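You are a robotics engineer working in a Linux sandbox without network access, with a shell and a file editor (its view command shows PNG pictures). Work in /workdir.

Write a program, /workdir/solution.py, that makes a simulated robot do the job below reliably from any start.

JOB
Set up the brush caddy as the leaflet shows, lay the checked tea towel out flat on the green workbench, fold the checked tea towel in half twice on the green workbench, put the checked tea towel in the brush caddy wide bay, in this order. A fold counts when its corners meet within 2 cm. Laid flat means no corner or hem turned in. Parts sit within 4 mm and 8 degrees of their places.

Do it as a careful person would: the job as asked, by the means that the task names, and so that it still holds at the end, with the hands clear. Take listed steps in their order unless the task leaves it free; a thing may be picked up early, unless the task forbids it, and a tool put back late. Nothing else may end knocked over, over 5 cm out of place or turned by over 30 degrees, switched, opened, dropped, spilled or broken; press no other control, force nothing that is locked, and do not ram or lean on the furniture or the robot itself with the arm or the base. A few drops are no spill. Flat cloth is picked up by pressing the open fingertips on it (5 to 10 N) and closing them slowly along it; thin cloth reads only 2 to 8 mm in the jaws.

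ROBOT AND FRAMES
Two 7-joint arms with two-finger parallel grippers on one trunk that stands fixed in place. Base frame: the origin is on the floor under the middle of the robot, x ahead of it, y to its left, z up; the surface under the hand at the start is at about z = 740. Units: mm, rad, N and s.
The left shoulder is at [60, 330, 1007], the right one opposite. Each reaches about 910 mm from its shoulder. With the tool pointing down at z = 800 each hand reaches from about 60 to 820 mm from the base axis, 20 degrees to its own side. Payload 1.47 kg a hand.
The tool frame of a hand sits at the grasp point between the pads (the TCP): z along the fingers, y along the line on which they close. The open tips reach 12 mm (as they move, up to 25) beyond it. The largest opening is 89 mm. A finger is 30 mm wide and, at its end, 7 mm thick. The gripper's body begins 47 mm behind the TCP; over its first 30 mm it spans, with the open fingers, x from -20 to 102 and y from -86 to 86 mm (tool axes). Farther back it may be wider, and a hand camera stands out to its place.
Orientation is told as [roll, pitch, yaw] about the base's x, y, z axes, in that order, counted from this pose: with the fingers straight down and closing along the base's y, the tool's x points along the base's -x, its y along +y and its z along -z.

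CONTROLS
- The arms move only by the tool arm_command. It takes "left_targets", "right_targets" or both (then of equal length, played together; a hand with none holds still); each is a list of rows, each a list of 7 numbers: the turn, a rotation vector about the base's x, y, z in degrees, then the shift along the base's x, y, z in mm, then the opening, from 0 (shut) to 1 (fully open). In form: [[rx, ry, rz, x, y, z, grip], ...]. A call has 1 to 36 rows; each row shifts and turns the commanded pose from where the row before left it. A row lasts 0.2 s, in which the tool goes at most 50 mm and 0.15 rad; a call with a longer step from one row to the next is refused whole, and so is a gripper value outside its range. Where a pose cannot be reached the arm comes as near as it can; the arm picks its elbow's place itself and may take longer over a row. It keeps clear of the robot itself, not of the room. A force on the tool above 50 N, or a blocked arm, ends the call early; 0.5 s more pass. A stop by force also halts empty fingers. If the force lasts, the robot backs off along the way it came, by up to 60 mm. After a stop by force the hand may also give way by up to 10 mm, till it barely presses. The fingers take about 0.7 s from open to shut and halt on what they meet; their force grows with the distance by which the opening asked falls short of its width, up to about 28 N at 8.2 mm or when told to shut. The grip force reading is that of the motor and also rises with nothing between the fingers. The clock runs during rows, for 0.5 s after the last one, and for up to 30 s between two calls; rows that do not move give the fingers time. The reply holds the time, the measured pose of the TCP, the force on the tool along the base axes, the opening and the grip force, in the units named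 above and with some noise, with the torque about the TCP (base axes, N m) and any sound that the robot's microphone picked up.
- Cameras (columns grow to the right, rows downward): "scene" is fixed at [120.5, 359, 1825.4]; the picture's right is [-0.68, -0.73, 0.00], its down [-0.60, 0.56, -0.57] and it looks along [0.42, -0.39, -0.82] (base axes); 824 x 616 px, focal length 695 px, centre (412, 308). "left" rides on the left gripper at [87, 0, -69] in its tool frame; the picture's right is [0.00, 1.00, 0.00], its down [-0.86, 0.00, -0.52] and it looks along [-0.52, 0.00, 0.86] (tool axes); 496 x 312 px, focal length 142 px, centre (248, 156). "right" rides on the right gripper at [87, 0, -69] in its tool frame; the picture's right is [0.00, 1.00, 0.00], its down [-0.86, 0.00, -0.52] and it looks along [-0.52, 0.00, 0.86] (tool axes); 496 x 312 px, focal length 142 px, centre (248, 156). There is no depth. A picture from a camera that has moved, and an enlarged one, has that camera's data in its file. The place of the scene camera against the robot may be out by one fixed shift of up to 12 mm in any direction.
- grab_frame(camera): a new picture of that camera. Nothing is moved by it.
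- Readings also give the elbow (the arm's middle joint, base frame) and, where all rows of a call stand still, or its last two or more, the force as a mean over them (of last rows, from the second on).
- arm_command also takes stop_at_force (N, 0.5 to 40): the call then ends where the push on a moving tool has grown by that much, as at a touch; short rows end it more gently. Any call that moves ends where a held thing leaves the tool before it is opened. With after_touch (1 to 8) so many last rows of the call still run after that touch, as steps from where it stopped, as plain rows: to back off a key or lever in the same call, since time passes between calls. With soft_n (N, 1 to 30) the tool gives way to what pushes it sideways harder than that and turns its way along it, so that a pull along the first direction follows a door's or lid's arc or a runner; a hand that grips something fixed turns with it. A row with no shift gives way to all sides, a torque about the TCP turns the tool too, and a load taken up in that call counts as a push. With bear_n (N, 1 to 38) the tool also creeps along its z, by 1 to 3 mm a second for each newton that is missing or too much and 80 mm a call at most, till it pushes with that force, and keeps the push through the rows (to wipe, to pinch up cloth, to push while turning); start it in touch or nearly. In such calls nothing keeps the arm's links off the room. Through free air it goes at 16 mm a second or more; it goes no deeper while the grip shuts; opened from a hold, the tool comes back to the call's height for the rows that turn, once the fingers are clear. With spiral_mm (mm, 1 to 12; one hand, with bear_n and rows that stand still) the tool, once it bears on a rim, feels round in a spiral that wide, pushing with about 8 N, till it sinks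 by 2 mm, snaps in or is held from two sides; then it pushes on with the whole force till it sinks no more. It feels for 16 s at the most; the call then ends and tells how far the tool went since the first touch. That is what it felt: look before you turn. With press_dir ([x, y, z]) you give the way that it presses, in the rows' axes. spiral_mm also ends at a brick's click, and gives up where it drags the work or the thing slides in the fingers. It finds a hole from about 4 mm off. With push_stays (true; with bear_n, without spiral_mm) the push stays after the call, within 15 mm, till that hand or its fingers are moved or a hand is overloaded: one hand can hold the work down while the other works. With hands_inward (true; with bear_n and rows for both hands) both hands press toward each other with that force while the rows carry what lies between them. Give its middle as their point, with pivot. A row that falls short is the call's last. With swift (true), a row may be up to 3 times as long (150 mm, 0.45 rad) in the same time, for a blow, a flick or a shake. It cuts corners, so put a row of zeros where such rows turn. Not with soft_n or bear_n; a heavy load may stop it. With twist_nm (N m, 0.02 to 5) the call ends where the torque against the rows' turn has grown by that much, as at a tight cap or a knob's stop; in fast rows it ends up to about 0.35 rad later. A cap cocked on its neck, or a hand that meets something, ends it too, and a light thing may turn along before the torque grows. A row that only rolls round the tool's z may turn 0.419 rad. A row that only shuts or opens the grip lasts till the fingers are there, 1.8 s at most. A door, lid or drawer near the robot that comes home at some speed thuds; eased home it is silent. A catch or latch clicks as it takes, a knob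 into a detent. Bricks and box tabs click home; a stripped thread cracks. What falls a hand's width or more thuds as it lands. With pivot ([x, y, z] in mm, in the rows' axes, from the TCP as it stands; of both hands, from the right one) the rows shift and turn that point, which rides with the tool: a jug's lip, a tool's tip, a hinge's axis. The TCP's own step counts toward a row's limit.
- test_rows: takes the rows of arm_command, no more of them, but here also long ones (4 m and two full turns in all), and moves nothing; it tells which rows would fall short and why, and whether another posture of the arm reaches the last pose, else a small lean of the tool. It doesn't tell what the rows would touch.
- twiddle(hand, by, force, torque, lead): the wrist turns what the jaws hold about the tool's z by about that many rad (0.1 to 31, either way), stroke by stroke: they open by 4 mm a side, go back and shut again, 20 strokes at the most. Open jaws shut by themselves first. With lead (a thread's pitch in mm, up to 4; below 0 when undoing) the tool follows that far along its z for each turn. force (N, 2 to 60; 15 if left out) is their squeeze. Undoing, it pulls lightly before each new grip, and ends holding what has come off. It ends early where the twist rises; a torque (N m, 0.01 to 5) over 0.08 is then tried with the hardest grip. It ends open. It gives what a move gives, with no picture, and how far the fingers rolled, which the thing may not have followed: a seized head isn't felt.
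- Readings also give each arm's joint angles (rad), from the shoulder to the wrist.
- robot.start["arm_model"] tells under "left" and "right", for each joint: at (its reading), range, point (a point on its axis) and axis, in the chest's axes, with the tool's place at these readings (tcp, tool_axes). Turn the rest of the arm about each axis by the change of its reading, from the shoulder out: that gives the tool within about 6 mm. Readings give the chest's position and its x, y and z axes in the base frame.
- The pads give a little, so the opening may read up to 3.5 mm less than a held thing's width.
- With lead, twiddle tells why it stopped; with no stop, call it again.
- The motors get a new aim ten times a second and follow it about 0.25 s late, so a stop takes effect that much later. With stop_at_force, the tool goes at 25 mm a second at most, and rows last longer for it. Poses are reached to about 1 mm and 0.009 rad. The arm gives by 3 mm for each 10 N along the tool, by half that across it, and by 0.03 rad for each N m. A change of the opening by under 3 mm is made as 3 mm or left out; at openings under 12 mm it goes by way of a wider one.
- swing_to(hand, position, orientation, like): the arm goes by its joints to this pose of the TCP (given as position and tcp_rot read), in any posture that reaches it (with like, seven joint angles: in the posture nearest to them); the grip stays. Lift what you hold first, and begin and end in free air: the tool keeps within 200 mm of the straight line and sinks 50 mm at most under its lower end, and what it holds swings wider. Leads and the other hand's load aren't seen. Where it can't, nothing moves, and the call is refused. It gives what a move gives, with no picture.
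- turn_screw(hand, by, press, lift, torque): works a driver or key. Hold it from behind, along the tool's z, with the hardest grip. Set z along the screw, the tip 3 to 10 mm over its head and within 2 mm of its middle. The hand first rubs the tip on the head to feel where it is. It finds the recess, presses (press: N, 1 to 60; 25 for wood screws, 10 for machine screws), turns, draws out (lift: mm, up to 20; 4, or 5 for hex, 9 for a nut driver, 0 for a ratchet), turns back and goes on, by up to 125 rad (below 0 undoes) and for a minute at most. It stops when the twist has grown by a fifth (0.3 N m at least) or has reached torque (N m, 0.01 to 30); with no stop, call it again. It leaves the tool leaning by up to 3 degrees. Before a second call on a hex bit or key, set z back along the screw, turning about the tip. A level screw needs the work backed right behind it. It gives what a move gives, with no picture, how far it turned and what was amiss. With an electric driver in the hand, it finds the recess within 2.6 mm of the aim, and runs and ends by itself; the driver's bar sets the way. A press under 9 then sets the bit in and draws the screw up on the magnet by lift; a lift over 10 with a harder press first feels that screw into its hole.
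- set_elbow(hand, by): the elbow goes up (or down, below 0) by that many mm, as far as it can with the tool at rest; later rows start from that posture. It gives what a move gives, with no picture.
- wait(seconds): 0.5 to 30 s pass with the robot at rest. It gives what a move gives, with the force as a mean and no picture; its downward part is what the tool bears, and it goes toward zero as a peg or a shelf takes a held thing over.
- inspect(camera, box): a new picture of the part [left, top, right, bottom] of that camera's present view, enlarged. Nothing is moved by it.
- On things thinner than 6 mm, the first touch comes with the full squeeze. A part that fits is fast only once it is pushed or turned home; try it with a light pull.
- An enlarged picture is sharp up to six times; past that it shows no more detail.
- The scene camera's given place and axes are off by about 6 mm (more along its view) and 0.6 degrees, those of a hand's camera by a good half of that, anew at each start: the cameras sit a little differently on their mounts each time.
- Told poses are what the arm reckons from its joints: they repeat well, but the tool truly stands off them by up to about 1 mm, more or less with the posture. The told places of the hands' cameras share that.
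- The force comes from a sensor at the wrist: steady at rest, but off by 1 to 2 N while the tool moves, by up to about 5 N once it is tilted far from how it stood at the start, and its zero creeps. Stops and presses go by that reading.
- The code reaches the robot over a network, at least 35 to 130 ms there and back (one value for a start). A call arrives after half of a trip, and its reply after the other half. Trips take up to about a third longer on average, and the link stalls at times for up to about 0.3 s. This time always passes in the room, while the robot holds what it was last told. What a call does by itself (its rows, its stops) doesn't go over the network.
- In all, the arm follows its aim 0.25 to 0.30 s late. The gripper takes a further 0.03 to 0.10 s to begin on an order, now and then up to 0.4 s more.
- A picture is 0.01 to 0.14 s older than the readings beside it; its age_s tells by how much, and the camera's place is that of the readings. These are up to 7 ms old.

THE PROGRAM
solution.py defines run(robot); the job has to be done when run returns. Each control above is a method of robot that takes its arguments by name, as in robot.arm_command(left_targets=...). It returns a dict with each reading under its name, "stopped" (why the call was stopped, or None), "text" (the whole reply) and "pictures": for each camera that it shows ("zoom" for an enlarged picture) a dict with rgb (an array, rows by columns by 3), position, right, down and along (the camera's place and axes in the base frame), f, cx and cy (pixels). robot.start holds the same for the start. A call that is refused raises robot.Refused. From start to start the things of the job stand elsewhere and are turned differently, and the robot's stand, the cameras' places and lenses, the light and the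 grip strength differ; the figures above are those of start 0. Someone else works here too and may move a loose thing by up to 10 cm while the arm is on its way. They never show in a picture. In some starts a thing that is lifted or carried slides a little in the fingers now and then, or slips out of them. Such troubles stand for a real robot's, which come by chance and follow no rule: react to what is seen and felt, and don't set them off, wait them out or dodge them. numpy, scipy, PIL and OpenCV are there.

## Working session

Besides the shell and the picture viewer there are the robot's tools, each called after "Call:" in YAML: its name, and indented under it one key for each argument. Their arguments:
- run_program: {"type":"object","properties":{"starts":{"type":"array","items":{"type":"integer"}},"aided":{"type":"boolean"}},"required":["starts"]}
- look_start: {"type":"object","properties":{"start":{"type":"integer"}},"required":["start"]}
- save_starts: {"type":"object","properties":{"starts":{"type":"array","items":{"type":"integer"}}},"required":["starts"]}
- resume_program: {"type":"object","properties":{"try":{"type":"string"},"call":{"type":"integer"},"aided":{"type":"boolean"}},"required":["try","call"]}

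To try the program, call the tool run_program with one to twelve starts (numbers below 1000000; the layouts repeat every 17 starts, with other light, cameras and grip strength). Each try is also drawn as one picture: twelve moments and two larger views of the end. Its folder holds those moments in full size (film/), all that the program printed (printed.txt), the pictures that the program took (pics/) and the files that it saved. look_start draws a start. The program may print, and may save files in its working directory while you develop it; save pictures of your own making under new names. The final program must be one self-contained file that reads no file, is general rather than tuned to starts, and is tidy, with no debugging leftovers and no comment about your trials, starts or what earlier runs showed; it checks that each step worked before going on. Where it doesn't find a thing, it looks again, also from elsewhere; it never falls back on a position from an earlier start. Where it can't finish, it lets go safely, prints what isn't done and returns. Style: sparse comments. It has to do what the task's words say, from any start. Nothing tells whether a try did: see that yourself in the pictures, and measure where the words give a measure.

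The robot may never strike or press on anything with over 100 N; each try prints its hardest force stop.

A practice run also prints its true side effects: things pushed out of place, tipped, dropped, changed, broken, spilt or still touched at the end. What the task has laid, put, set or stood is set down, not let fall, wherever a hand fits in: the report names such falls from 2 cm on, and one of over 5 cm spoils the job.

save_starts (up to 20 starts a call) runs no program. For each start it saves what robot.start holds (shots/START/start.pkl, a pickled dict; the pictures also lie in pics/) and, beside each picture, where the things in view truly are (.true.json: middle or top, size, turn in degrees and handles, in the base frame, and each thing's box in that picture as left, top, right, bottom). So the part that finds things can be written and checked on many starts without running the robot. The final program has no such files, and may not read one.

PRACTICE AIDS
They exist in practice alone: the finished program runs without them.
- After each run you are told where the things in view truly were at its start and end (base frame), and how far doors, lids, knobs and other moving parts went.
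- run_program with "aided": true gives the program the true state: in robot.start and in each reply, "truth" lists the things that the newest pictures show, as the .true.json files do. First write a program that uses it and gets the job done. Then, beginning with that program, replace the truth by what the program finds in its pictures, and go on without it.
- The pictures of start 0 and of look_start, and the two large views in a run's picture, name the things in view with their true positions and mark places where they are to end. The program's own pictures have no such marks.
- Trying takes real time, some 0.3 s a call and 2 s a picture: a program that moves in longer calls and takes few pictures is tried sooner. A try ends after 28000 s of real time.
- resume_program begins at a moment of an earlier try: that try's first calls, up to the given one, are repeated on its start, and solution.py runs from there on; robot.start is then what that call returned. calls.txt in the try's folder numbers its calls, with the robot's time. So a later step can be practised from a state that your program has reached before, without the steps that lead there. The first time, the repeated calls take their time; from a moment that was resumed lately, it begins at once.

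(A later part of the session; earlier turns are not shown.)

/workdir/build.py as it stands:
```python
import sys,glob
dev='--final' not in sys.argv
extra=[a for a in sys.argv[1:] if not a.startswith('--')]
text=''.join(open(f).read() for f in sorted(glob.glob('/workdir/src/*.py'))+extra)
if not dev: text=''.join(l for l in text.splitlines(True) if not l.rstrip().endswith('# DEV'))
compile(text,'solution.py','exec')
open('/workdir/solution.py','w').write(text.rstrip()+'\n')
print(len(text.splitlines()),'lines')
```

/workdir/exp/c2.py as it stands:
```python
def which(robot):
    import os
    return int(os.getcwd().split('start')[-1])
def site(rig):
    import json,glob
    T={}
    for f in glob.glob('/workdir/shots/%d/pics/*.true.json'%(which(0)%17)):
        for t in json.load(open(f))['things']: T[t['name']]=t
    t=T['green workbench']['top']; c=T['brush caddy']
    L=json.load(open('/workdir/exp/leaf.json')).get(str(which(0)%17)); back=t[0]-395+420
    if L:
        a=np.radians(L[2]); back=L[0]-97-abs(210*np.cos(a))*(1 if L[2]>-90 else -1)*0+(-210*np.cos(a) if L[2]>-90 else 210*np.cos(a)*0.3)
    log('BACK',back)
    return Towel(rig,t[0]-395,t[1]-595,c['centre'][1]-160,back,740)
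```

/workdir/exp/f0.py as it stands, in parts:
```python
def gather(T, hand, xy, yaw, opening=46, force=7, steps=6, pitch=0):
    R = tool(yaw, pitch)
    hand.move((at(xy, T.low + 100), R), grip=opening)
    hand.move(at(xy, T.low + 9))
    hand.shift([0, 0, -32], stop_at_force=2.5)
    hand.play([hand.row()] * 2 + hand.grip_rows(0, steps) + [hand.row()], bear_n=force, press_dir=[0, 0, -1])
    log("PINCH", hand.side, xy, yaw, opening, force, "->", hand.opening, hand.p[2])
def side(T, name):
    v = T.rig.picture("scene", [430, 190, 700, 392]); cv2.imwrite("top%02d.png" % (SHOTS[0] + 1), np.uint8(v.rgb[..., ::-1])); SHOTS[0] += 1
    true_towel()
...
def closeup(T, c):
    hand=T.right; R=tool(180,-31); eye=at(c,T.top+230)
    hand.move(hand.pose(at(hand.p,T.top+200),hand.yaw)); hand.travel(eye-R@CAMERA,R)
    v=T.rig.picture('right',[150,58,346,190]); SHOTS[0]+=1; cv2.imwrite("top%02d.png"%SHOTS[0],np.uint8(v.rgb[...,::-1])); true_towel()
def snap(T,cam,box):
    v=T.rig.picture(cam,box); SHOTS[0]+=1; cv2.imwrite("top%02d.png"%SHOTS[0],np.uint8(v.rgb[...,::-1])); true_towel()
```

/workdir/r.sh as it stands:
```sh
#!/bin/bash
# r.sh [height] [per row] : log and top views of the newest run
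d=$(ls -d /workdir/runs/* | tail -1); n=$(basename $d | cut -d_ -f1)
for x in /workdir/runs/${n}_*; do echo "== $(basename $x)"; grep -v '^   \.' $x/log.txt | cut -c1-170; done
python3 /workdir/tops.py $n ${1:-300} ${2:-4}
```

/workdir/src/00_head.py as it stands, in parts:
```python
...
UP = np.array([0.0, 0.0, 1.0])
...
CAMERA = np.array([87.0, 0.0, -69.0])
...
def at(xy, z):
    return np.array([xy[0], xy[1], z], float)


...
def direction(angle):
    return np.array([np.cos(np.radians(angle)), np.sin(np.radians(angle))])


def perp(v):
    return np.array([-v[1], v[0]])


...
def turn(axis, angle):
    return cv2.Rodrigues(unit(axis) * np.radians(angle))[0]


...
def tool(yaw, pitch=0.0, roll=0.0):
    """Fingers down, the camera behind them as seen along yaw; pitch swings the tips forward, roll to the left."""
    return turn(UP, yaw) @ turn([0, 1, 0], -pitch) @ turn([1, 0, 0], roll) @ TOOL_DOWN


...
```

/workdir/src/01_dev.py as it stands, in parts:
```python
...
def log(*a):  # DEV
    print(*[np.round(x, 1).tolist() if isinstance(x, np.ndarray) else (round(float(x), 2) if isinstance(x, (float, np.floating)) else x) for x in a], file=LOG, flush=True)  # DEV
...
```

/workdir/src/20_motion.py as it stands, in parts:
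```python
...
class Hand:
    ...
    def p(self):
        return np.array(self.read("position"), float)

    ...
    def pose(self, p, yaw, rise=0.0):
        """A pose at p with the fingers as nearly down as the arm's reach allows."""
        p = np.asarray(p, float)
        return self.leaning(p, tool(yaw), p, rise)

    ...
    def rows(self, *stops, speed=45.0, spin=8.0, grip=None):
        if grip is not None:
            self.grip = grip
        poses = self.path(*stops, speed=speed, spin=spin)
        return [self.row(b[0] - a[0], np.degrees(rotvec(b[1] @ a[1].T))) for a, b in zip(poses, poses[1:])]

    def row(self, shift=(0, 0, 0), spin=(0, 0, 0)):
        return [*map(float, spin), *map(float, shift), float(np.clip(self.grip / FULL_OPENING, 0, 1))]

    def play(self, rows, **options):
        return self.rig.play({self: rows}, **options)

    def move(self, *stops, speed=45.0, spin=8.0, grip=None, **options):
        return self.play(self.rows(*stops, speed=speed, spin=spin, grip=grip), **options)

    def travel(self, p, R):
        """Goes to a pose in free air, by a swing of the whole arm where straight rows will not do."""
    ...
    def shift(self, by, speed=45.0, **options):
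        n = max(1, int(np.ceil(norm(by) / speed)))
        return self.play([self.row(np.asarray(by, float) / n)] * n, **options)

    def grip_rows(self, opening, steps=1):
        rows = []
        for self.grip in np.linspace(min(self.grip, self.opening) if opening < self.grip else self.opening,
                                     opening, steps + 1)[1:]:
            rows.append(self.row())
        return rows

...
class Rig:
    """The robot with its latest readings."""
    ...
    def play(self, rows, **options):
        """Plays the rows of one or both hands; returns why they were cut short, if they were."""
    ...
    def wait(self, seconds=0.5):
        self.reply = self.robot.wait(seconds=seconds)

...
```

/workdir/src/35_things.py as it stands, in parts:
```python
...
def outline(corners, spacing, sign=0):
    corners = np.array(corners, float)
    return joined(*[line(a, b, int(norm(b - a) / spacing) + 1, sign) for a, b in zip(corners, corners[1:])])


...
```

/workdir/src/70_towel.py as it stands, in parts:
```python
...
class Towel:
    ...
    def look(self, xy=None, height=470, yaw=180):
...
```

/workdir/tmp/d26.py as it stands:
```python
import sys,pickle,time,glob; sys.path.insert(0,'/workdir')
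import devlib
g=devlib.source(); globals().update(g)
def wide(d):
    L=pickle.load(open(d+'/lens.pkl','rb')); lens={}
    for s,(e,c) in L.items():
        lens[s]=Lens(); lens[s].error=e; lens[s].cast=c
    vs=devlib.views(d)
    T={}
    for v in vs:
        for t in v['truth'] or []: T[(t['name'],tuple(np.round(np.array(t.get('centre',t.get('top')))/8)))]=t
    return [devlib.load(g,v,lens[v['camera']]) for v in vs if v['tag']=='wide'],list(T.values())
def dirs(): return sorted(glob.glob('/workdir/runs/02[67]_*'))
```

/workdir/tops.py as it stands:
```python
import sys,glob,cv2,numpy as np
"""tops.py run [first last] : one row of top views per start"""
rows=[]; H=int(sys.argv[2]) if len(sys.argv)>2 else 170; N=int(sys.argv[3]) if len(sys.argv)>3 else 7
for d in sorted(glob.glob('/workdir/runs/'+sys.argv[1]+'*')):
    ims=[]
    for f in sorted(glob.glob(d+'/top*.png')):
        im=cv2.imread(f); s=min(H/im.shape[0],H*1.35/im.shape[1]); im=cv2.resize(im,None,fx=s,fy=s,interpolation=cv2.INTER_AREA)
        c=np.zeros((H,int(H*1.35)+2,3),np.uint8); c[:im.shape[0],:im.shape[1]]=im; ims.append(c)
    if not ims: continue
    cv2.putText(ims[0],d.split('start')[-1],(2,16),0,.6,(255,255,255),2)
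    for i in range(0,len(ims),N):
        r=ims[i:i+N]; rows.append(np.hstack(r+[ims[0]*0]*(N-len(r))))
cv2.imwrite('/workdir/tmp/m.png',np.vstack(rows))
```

View /workdir/tmp/m.png

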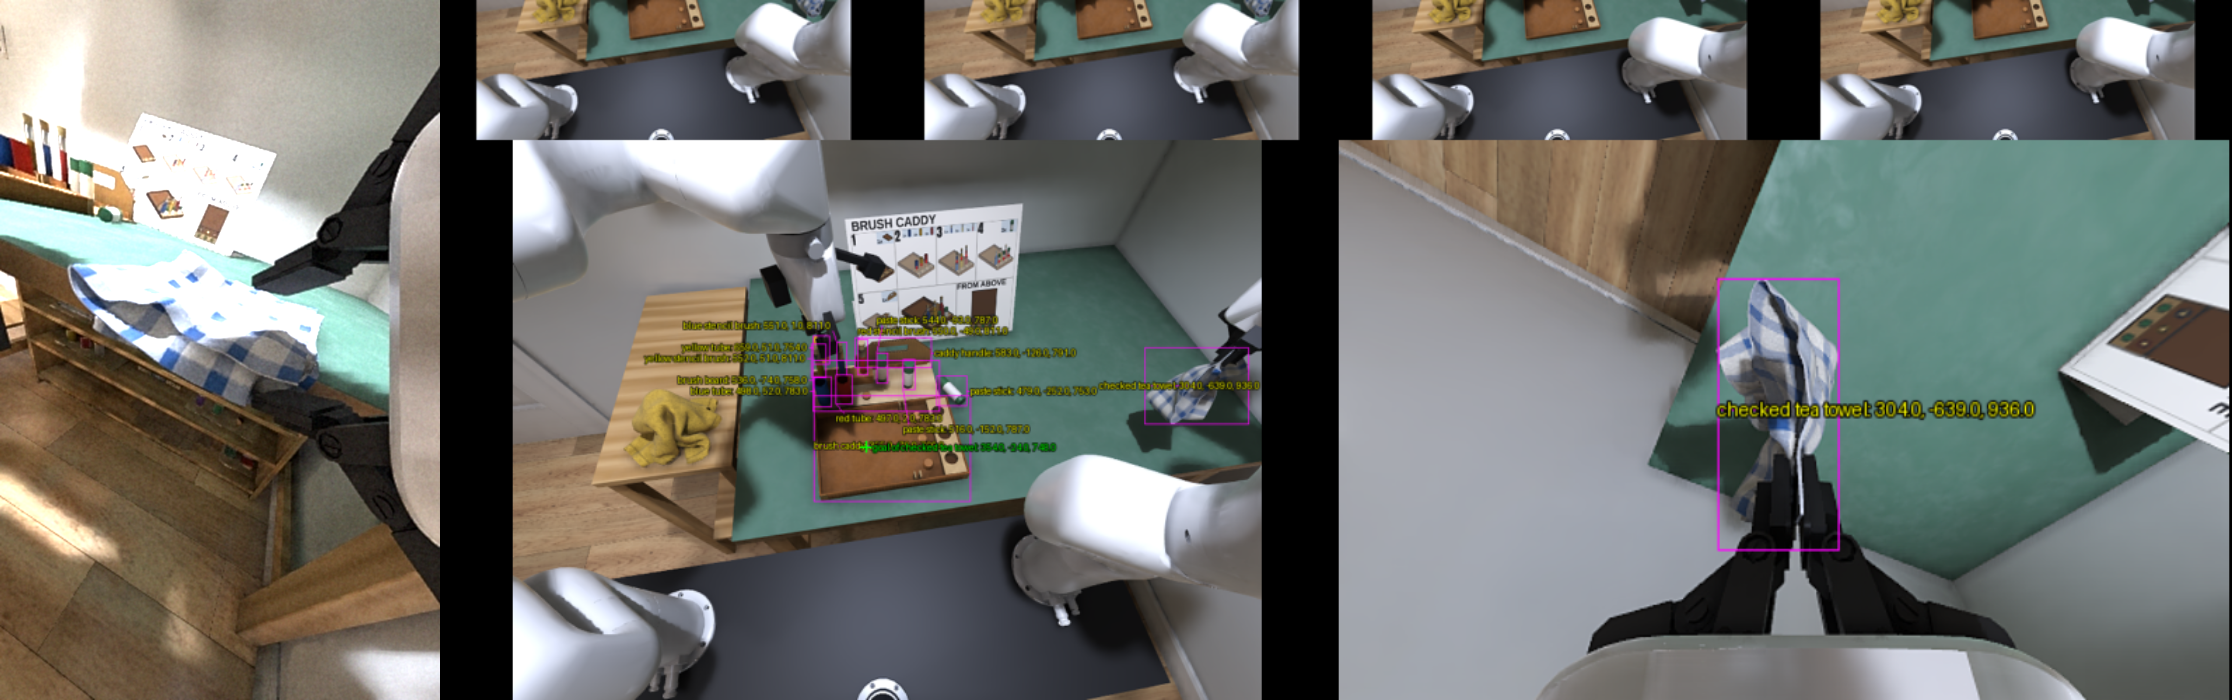

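```bash
cd /workdir; cat > exp/f1.py <<'EOF'
def run(robot):
    rig=Rig(robot); T=site(rig); hand=rig.right
    c=np.array([353.,-412.])
    hand.move(hand.p+60*UP)
    gather(T, hand, c, 270, 88.8, 10, 12)
    snap(T,'right',[110,0,386,174])
    hand.move(at(c,T.top+150),at(c+[0,-60],T.top+150), speed=25)
    rig.wait(3); log('held',hand.opening)
    side(T,'')
    hand.move(at(c+[0,-60],T.top+40), speed=15)
    hand.shift([0,0,-30],stop_at_force=2.5)
    hand.play([hand.row()] + hand.grip_rows(88, 8) + [hand.row()], bear_n=4, press_dir=[0, 0, -1])
    hand.shift([0,0,100])
    closeup(T,c+[0,-60])
EOF
python3 build.py exp/c2.py exp/f0.py exp/f1.py
```

```text
1939 lines
```

Call:
resume_program:
  try: "039_start9"
  call: 132
  aided: true

```text
start 9: the program ran to its end; ended at 302 s after 17 calls; force stops 0; side effects: none; picture: runs/042_start9/film.png
truly, at the start (base frame, mm): brush caddy middle [355.0, -79.0, 760.0], turned -90.0 degrees; caddy handle middle [583.0, -126.0, 791.0], turned -91.0 degrees; red tube middle [497.0, 2.0, 783.0], turned -91.0 degrees; red stencil brush middle [550.0, -49.0, 811.0], turned -91.0 degrees; paste stick middle [544.0, -93.0, 787.0], turned -36.0 degrees; yellow tube middle [659.0, 51.0, 754.0], turned 97.0 degrees; yellow stencil brush middle [552.0, 51.0, 811.0], turned -91.0 degrees; paste stick middle [516.0, -152.0, 787.0], turned -177.0 degrees; blue tube middle [498.0, 52.0, 783.0], turned -91.0 degrees; blue stencil brush middle [551.0, 1.0, 811.0], turned -91.0 degrees; paste stick middle [513.0, -305.0, 781.0], turned 42.0 degrees; checked tea towel middle [446.0, -494.0, 761.0], its own corners [[427.0, -380.0, 741.0], [399.0, -489.0, 741.0], [426.0, -610.0, 741.0], [469.0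, -442.0, 744.0]], 21% lying open; green workbench top [598.0, -348.0, 740.0], turned -90.0 degrees; brush caddy wide bay top [354.0, -24.0, 748.0], turned -90.0 degrees; brush board middle [536.0, -74.0, 758.0], turned -91.0 degrees; small yellow t-shirt middle [469.0, 387.0, 772.0], its own corners (two of the hem, then the upper outer ends) [[378.0, 357.0, 746.0], [465.0, 349.0, 742.0], [543.0, 316.0, 743.0], [437.0, 482.0, 741.0]], the middle of its top edge [558.0, 433.0, 747.0], 23% lying open
truly, at the end (base frame, mm): brush caddy middle [355.0, -79.0, 760.0], turned -90.0 degrees; caddy handle middle [583.0, -126.0, 791.0], turned -91.0 degrees; red tube middle [497.0, 2.0, 783.0], turned -91.0 degrees; red stencil brush middle [550.0, -49.0, 811.0], turned -91.0 degrees; paste stick middle [544.0, -93.0, 787.0], turned -36.0 degrees; yellow tube middle [659.0, 51.0, 754.0], turned 97.0 degrees; yellow stencil brush middle [552.0, 51.0, 811.0], turned -91.0 degrees; paste stick middle [516.0, -152.0, 787.0], turned -177.0 degrees; blue tube middle [498.0, 52.0, 783.0], turned -91.0 degrees; blue stencil brush middle [551.0, 1.0, 811.0], turned -91.0 degrees; paste stick middle [479.0, -252.0, 753.0], turned -63.0 degrees; checked tea towel middle [348.0, -474.0, 754.0], its own corners [[407.0, -527.0, 741.0], [353.0, -545.0, 741.0], [344.0, -541.0, 741.0], [403.0, -537.0, 747.0]], 15% lying open; green workbench top [598.0, -348.0, 740.0], turned -90.0 degrees; brush caddy wide bay top [354.0, -24.0, 748.0], turned -90.0 degrees; brush board middle [536.0, -74.0, 758.0], turned -91.0 degrees
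```

```bash
cd /workdir; ./r.sh 300 3
```

```text
== 042_start9
BACK 623.0
PINCH right [353.0, -412.0] 270 88.8 10 -> 10.8 769.4
TOWEL [[401, -492, 749], [412, -486, 746], [423, -478, 746], [392, -475, 752]] 0.17 783.0 [13.0, 14.0, 32.0, 19.0]
held 6.5
TOWEL [[365, -554, 822], [357, -546, 807], [352, -540, 790], [379, -534, 841]] 0.09 899.0 [19.0, 19.0, 58.0, 31.0]
TOWEL [[407, -527, 741], [353, -545, 741], [344, -541, 741], [403, -537, 747]] 0.15 788.0 [57.0, 10.0, 59.0, 12.0]
```

View /workdir/tmp/m.png

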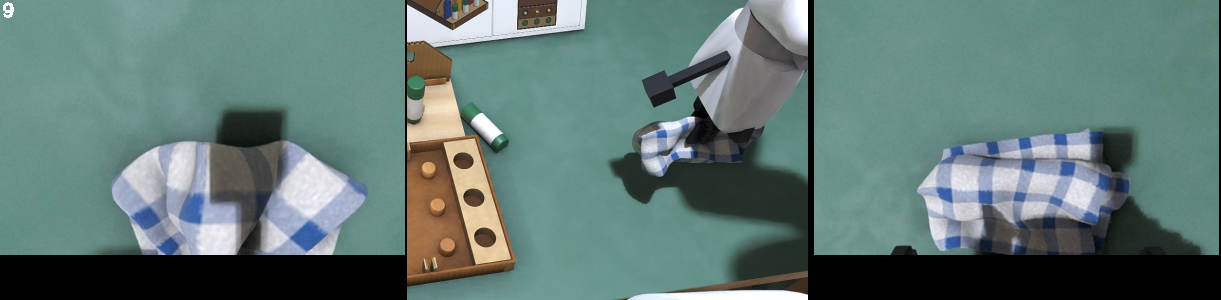

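```bash
cd /workdir; cat >> exp/f0.py <<'EOF'
def profile(T, c, yaw=180, box=[148,20,348,146]):
    """low side view; camera looks along -direction(yaw)"""
    hand=T.right; R=tool(yaw,-50); 
    d=direction(yaw+180)
    R=tool(yaw,-45); eye=at(np.array(c)+direction(yaw)*170,T.top+75)
    R=tool(yaw+180,40); 
    R=tool(yaw+180,0); eye=at(np.array(c)+direction(yaw)*190,T.top+110)
    hand.move(hand.pose(at(hand.p,T.top+200),hand.yaw)); hand.travel(eye-R@CAMERA+100*UP,R); hand.move(eye-R@CAMERA)
    snap(T,'right',box)
def lowview(T,c,yaw):
    hand=T.right; R=tool(yaw,-60)   # tips point back, camera on top
    hand.move(hand.pose(at(hand.p,T.top+200),hand.yaw))
    R=tool(yaw+180,-60); p=at(np.array(c)-direction(yaw)*175,T.top+45)
    hand.travel(p+130*UP,R); hand.move(p,grip=88)
    snap(T,'right',[148,0,348,126])
EOF
cat > exp/f1.py <<'EOF'
def run(robot):
    rig=Rig(robot); T=site(rig); hand=rig.right
    centre, along = np.array([353.,-443.]), np.array([0.,1.])
    gather(T, hand, centre, 180, 88, 10, 12)
    hand.move(at(centre, T.top + 120), at(centre , T.top + 225), speed=35)
    P=lambda d,h,r:(at(centre+d*along,T.top+h)-23*(turn([1,0,0],-r)@tool(180))[:,2], turn([1,0,0],-r)@tool(180))
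    hand.move(P(-200,190,0),P(-180,145,0),P(-70,100,0),P(20,40,0),P(50,12,0),P(50,8,-15), speed=30)
    rig.wait(2)
    hand.play(hand.grip_rows(24,3) + hand.rows(hand.p - 60 * hand.R[:,2], (hand.p + [0,-10,120],tool(180))))
    side(T,'')
    closeup(T,centre+[0,-10])
    hand=T.right; R=tool(180,0); hand.move((np.array([470,-390,T.top+40.]),tool(180,-25)))
    snap(T,'right',[110,60,386,234])
EOF
python3 build.py exp/c2.py exp/f0.py exp/f1.py
```

```text
1953 lines
```

Call:
resume_program:
  try: "023_start9"
  call: 114
  aided: true

```text
start 9: the program ran to its end; ended at 270 s after 15 calls; force stops 0; side effects: none; picture: runs/043_start9/film.png
truly, at the start (base frame, mm): brush caddy middle [355.0, -79.0, 760.0], turned -90.0 degrees; caddy handle middle [583.0, -126.0, 791.0], turned -91.0 degrees; red tube middle [497.0, 2.0, 783.0], turned -91.0 degrees; red stencil brush middle [550.0, -49.0, 811.0], turned -91.0 degrees; paste stick middle [544.0, -93.0, 787.0], turned -36.0 degrees; yellow tube middle [659.0, 51.0, 754.0], turned 97.0 degrees; yellow stencil brush middle [552.0, 51.0, 811.0], turned -91.0 degrees; paste stick middle [516.0, -152.0, 787.0], turned -177.0 degrees; blue tube middle [498.0, 52.0, 783.0], turned -91.0 degrees; blue stencil brush middle [551.0, 1.0, 811.0], turned -91.0 degrees; paste stick middle [513.0, -305.0, 781.0], turned 42.0 degrees; checked tea towel middle [446.0, -494.0, 761.0], its own corners [[427.0, -380.0, 741.0], [399.0, -489.0, 741.0], [426.0, -610.0, 741.0], [469.0, -442.0, 744.0]], 21% lying open; green workbench top [598.0, -348.0, 740.0], turned -90.0 degrees; brush caddy wide bay top [354.0, -24.0, 748.0], turned -90.0 degrees; brush board middle [536.0, -74.0, 758.0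], turned -91.0 degrees; small yellow t-shirt middle [469.0, 387.0, 772.0], its own corners (two of the hem, then the upper outer ends) [[378.0, 357.0, 746.0], [465.0, 349.0, 742.0], [543.0, 316.0, 743.0], [437.0, 482.0, 741.0]], the middle of its top edge [558.0, 433.0, 747.0], 23% lying open
truly, at the end (base frame, mm): brush caddy middle [355.0, -79.0, 760.0], turned -90.0 degrees; caddy handle middle [583.0, -126.0, 791.0], turned -91.0 degrees; red tube middle [497.0, 2.0, 783.0], turned -91.0 degrees; red stencil brush middle [550.0, -49.0, 811.0], turned -91.0 degrees; paste stick middle [544.0, -93.0, 787.0], turned -36.0 degrees; yellow tube middle [659.0, 51.0, 754.0], turned 97.0 degrees; yellow stencil brush middle [552.0, 51.0, 811.0], turned -91.0 degrees; paste stick middle [516.0, -152.0, 787.0], turned -177.0 degrees; blue tube middle [498.0, 52.0, 783.0], turned -91.0 degrees; blue stencil brush middle [551.0, 1.0, 811.0], turned -91.0 degrees; paste stick middle [479.0, -252.0, 753.0], turned -63.0 degrees; checked tea towel middle [359.0, -425.0, 746.0], its own corners [[430.0, -500.0, 755.0], [430.0, -496.0, 747.0], [434.0, -491.0, 745.0], [429.0, -482.0, 762.0]], 25% lying open; green workbench top [598.0, -348.0, 740.0], turned -90.0 degrees; brush caddy wide bay top [354.0, -24.0, 748.0], turned -90.0 degrees; caddy leaflet middle [752.0, -259.0, 873.0], turned -89.0 degrees; brush board middle [536.0, -74.0, 758.0], turned -91.0 degrees
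```

```bash
cd /workdir; ./r.sh 330 3; tail -14 runs/043_start9/calls.txt | tr '\n' ';'
```

```text
== 043_start9
BACK 623.0
PINCH right [353.0, -443.0] 180 88 10 -> 9.6 767.9
TOWEL [[430, -500, 755], [430, -496, 747], [434, -491, 745], [429, -482, 762]] 0.25 766.0 [9.0, 7.0, 20.0, 19.0]
TOWEL [[430, -500, 755], [430, -496, 747], [434, -491, 745], [429, -482, 762]] 0.25 766.0 [9.0, 7.0, 20.0, 19.0]
TOWEL [[430, -500, 755], [430, -496, 747], [434, -491, 745], [429, -482, 762]] 0.25 766.0 [9.0, 7.0, 20.0, 19.0]
116 242.2 s arm_command;117 244.1 s arm_command;118 249.9 s arm_command;119 251.8 s arm_command;120 256.6 s arm_command;121 259.2 s wait;122 263.1 s arm_command;123 263.1 s inspect;124 264.2 s arm_command;125 266.9 s arm_command;126 267.9 s set_elbow;127 267.9 s inspect;128 269.7 s arm_command;129 269.8 s inspect;
```

View /workdir/tmp/m.png

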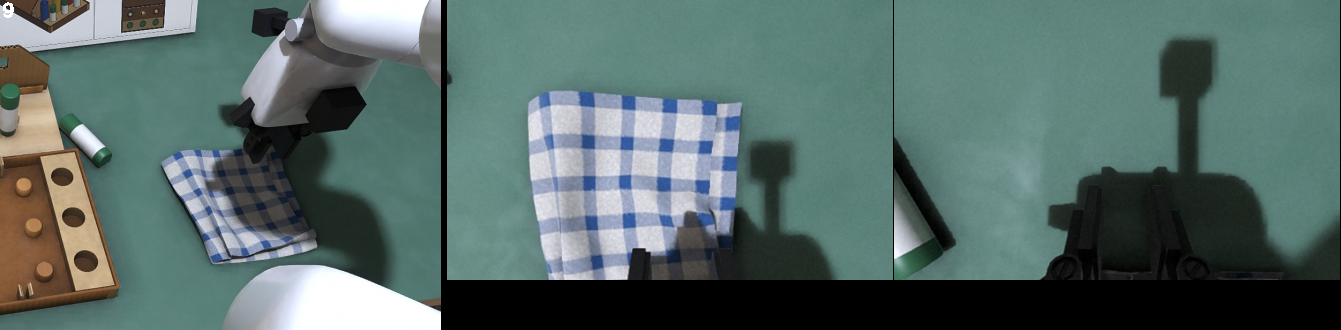

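```bash
cd /workdir; cat >> exp/f0.py <<'EOF'
def scoop(T, hand, edge, inward, depth, yaw, force=12, n=12, tilt=3):
    edge=np.array(edge,float); inward=np.array(inward,float); o=depth+6
    R=turn(at(perp(inward),0),-tilt)@tool(yaw)
    c=edge+inward*(o/2-6)
    hand.move(hand.pose(at(hand.p,max(hand.p[2],T.low+100)),hand.yaw))
    hand.travel(at(c, T.low + 100), R); hand.move(at(c,T.low+20),grip=o)
    hand.shift([0, 0, -45], stop_at_force=2.5)
    rows=[hand.row()]*2
    for g in np.linspace(o,14,n+1)[1:]:
        hand.grip=g; rows.append(hand.row(at(inward*(o-14)/2/n,0)))
    rows+=hand.grip_rows(0,1)+[hand.row()]*2
    hand.play(rows, bear_n=force, press_dir=[0, 0, -1])
    log('SCOOP',hand.opening,hand.p)
EOF
cat > exp/f1.py <<'EOF'
def run(robot):
    rig=Rig(robot); T=site(rig); hand=rig.right
    hand.grip=88
    cl=T.look(); near=np.percentile(cl.outline[:,0],8); log(near,cl.centre)
    scoop(T,hand,[near,cl.centre[1]],[1,0],70,270)
    snap(T,'right',[110,60,386,234])
    c=hand.p[:2]
    hand.move(at(c,T.top+160),at(c+[120,-60],T.top+160), speed=25)
    rig.wait(3); log('held',hand.opening)
    side(T,'')
    hand.move(at(c+[110,-60],T.top+110),at(c+[10,-60],T.top+50),at(c+[-10,-60],T.top+38), speed=20)
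    hand.shift([0,0,-30],stop_at_force=2.5)
    rows=[hand.row()]
    for g in np.linspace(14,80,9)[1:]:
        hand.grip=g; rows.append(hand.row([-4.2,0,0]))
    hand.play(rows + [hand.row()], bear_n=4, press_dir=[0, 0, -1])
    hand.shift([0,0,100])
    hand.grip=88
    closeup(T,c+[-10,-60])
EOF
sed -i 's/R=tool(180,-31); eye=at(c,T.top+230)/R=tool(180,-13); eye=at(c,T.top+260)/; s/v=T.rig.picture(.right.,\[150,58,346,190\])/v=T.rig.picture("right",[168,60,328,170])/' exp/f0.py
python3 build.py exp/c2.py exp/f0.py exp/f1.py
```

```text
1972 lines
```

Call:
resume_program:
  try: "043_start9"
  call: 124
  aided: true

```text
start 9: the program ran to its end; ended at 298 s after 21 calls; force stops 0; side effects: none; picture: runs/044_start9/film.png
truly, at the start (base frame, mm): brush caddy middle [355.0, -79.0, 760.0], turned -90.0 degrees; caddy handle middle [583.0, -126.0, 791.0], turned -91.0 degrees; red tube middle [497.0, 2.0, 783.0], turned -91.0 degrees; red stencil brush middle [550.0, -49.0, 811.0], turned -91.0 degrees; paste stick middle [544.0, -93.0, 787.0], turned -36.0 degrees; yellow tube middle [659.0, 51.0, 754.0], turned 97.0 degrees; yellow stencil brush middle [552.0, 51.0, 811.0], turned -91.0 degrees; paste stick middle [516.0, -152.0, 787.0], turned -177.0 degrees; blue tube middle [498.0, 52.0, 783.0], turned -91.0 degrees; blue stencil brush middle [551.0, 1.0, 811.0], turned -91.0 degrees; paste stick middle [513.0, -305.0, 781.0], turned 42.0 degrees; checked tea towel middle [446.0, -494.0, 761.0], its own corners [[427.0, -380.0, 741.0], [399.0, -489.0, 741.0], [426.0, -610.0, 741.0], [469.0, -442.0, 744.0]], 21% lying open; green workbench top [598.0, -348.0, 740.0], turned -90.0 degrees; brush caddy wide bay top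 [354.0, -24.0, 748.0], turned -90.0 degrees; brush board middle [536.0, -74.0, 758.0], turned -91.0 degrees; small yellow t-shirt middle [469.0, 387.0, 772.0], its own corners (two of the hem, then the upper outer ends) [[378.0, 357.0, 746.0], [465.0, 349.0, 742.0], [543.0, 316.0, 743.0], [437.0, 482.0, 741.0]], the middle of its top edge [558.0, 433.0, 747.0], 23% lying open
truly, at the end (base frame, mm): brush caddy middle [355.0, -79.0, 760.0], turned -90.0 degrees; caddy handle middle [583.0, -126.0, 791.0], turned -91.0 degrees; red tube middle [497.0, 2.0, 783.0], turned -91.0 degrees; red stencil brush middle [550.0, -49.0, 811.0], turned -91.0 degrees; paste stick middle [544.0, -93.0, 787.0], turned -36.0 degrees; yellow tube middle [659.0, 51.0, 754.0], turned 97.0 degrees; yellow stencil brush middle [552.0, 51.0, 811.0], turned -91.0 degrees; paste stick middle [516.0, -152.0, 787.0], turned -177.0 degrees; blue tube middle [498.0, 52.0, 783.0], turned -91.0 degrees; blue stencil brush middle [551.0, 1.0, 811.0], turned -91.0 degrees; paste stick middle [479.0, -252.0, 753.0], turned -63.0 degrees; checked tea towel middle [354.0, -483.0, 748.0], its own corners [[429.0, -554.0, 751.0], [428.0, -550.0, 747.0], [427.0, -549.0, 745.0], [432.0, -528.0, 759.0]], 23% lying open; green workbench top [598.0, -348.0, 740.0], turned -90.0 degrees; brush caddy wide bay top [354.0, -24.0, 748.0], turned -90.0 degrees; brush board middle [536.0, -74.0, 758.0], turned -91.0 degrees
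```

```bash
cd /workdir; ./r.sh 300 4
```

```text
== 044_start9
BACK 623.0
TOWEL [[430, -500, 755], [430, -496, 747], [434, -491, 745], [429, -482, 762]] 0.25 766.0 [9.0, 7.0, 20.0, 19.0]
273.0 [354.8, -425.5]
SCOOP 8.9 [336.9, -426.7, 768.2]
TOWEL [[433, -501, 755], [432, -496, 748], [435, -491, 745], [434, -481, 762]] 0.2 782.0 [9.0, 7.0, 20.0, 21.0]
held 5.5
TOWEL [[467, -556, 766], [461, -553, 769], [459, -551, 764], [482, -533, 771]] 0.08 909.0 [7.0, 6.0, 30.0, 28.0]
TOWEL [[429, -554, 751], [428, -550, 747], [427, -549, 745], [432, -528, 759]] 0.23 774.0 [6.0, 2.0, 26.0, 27.0]
```

View /workdir/tmp/m.png

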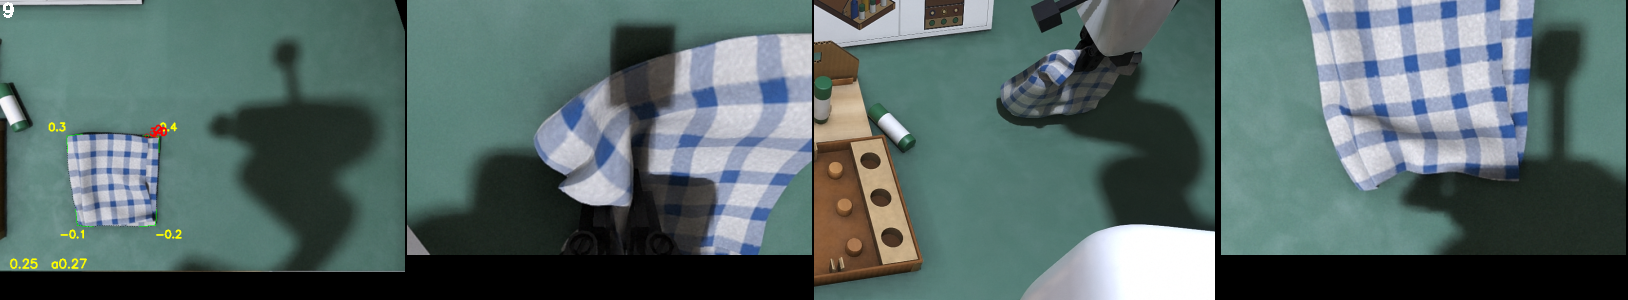

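```bash
cd /workdir; python3 tops.py 023 165 8; for d in runs/023_*; do echo $d; grep -E "PINCH|SPAN|Error|ROOM" $d/log.txt | cut -c1-60 | sed 's/PINCH //' | tr '\n' '|' | cut -c1-700; echo; done
```

```text
runs/023_start11
right [462.2, -562.5] -136.48 0 2.2 766.5|right [488.6, -593.8] 113.92 0 6.7 767.0|left [376.2, -349.1] 107.53 -9 8.1 768.5|Error the towel slipped out|right [474.1, -722.5] -138.64 0 4.1 767.5|right [484.9, -542.7] 113.77 0 6.7 768.5|left [387.5, -338.6] 100.93 -6 7.0 768.8|SPAN 297.52|right [514.5, -453.7] 168.44 0 8.1 768.1|SPAN 146.22|ROOM 290.0|right [393.2, -449.2] -145.3 0 7.8 771.2|Error the towel is out of reach|

runs/023_start14
right [599.2, -582.6] -118.59 0 2.7 767.5|right [426.2, -711.2] 107.39 0 4.5 767.6|left [337.4, -435.5] 103.09 -24 3.3 768.8|SPAN 325.08|right [488.0, -582.7] 176.71 0 2.4 766.6|SPAN 207.85|ROOM 162.0|right [381.5, -645.5] -115.57 0 3.3 766.2|left [402.5, -418.3] 114.46 -27 2.4 770.0|SPAN 243.87|ROOM 202.0|right [453.1, -654.8] -91.61 0 3.3 767.2|Error the towel is out of reach|

runs/023_start3
right [393.4, -559.7] -111.33 0 3.5 766.9|right [446.6, -624.6] 104.77 0 2.9 766.7|left [379.1, -353.1] 111.92 -9 3.5 766.9|SPAN 351.85|right [402.6, -497.6] 174.69 0 2.6 766.4|SPAN 248.61|ROOM 260.0|right [412.8, -561.7] -127.74 0 9.6 766.9|left [465.4, -311.3] 102.49 -12 25.0 778.3|Error the towel slipped out|

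runs/023_start5
right [475.6, -666.1] -99.4 0 3.6 768.2|right [415.1, -697.3] 111.87 0 2.4 766.5|left [316.4, -454.2] 110.11 -27 6.4 768.4|SPAN 313.57|right [416.7, -556.0] 176.89 0 2.4 766.2|SPAN 244.42|ROOM 170.0|right [407.1, -636.7] -149.16 0 2.8 765.8|Error the towel is out of reach|

runs/023_start7
right [434.7, -432.4] -96.25 0 8.0 768.0|right [461.7, -585.3] 105.15 0 8.5 767.9|left [387.3, -327.4] 96.97 -6 7.2 769.1|SPAN 305.79|right [518.5, -550.2] -166.96 0 2.8 767.6|SPAN 242.37|ROOM 290.0|right [503.5, -509.8] -127.64 0 2.5 766.4|Error the towel is out of reach|

runs/023_start9
right [435.1, -590.8] -118.53 0 2.9 768.0|right [476.6, -639.7] 106.9 0 3.6 766.8|left [380.3, -320.2] 108.37 -3 4.3 765.6|SPAN 373.95|right [460.1, -498.5] -157.05 0 7.9 767.5|SPAN 237.31|ROOM 260.0|right [338.4, -561.3] -141.6 0 2.9 766.2|left [393.0, -307.2] 115.47 -3 0.0 766.2|left [393.0, -307.2] 115.47 -3 3.6 766.0|SPAN 259.01|ROOM 295.0|right [421.7, -550.0] -85.99 0 2.4 766.3|left [403.9, -296.1] 94.01 0 7.9 766.9|SPAN 271.45|right [352.5, -432.0] 180.0 0 2.4 766.5|
```

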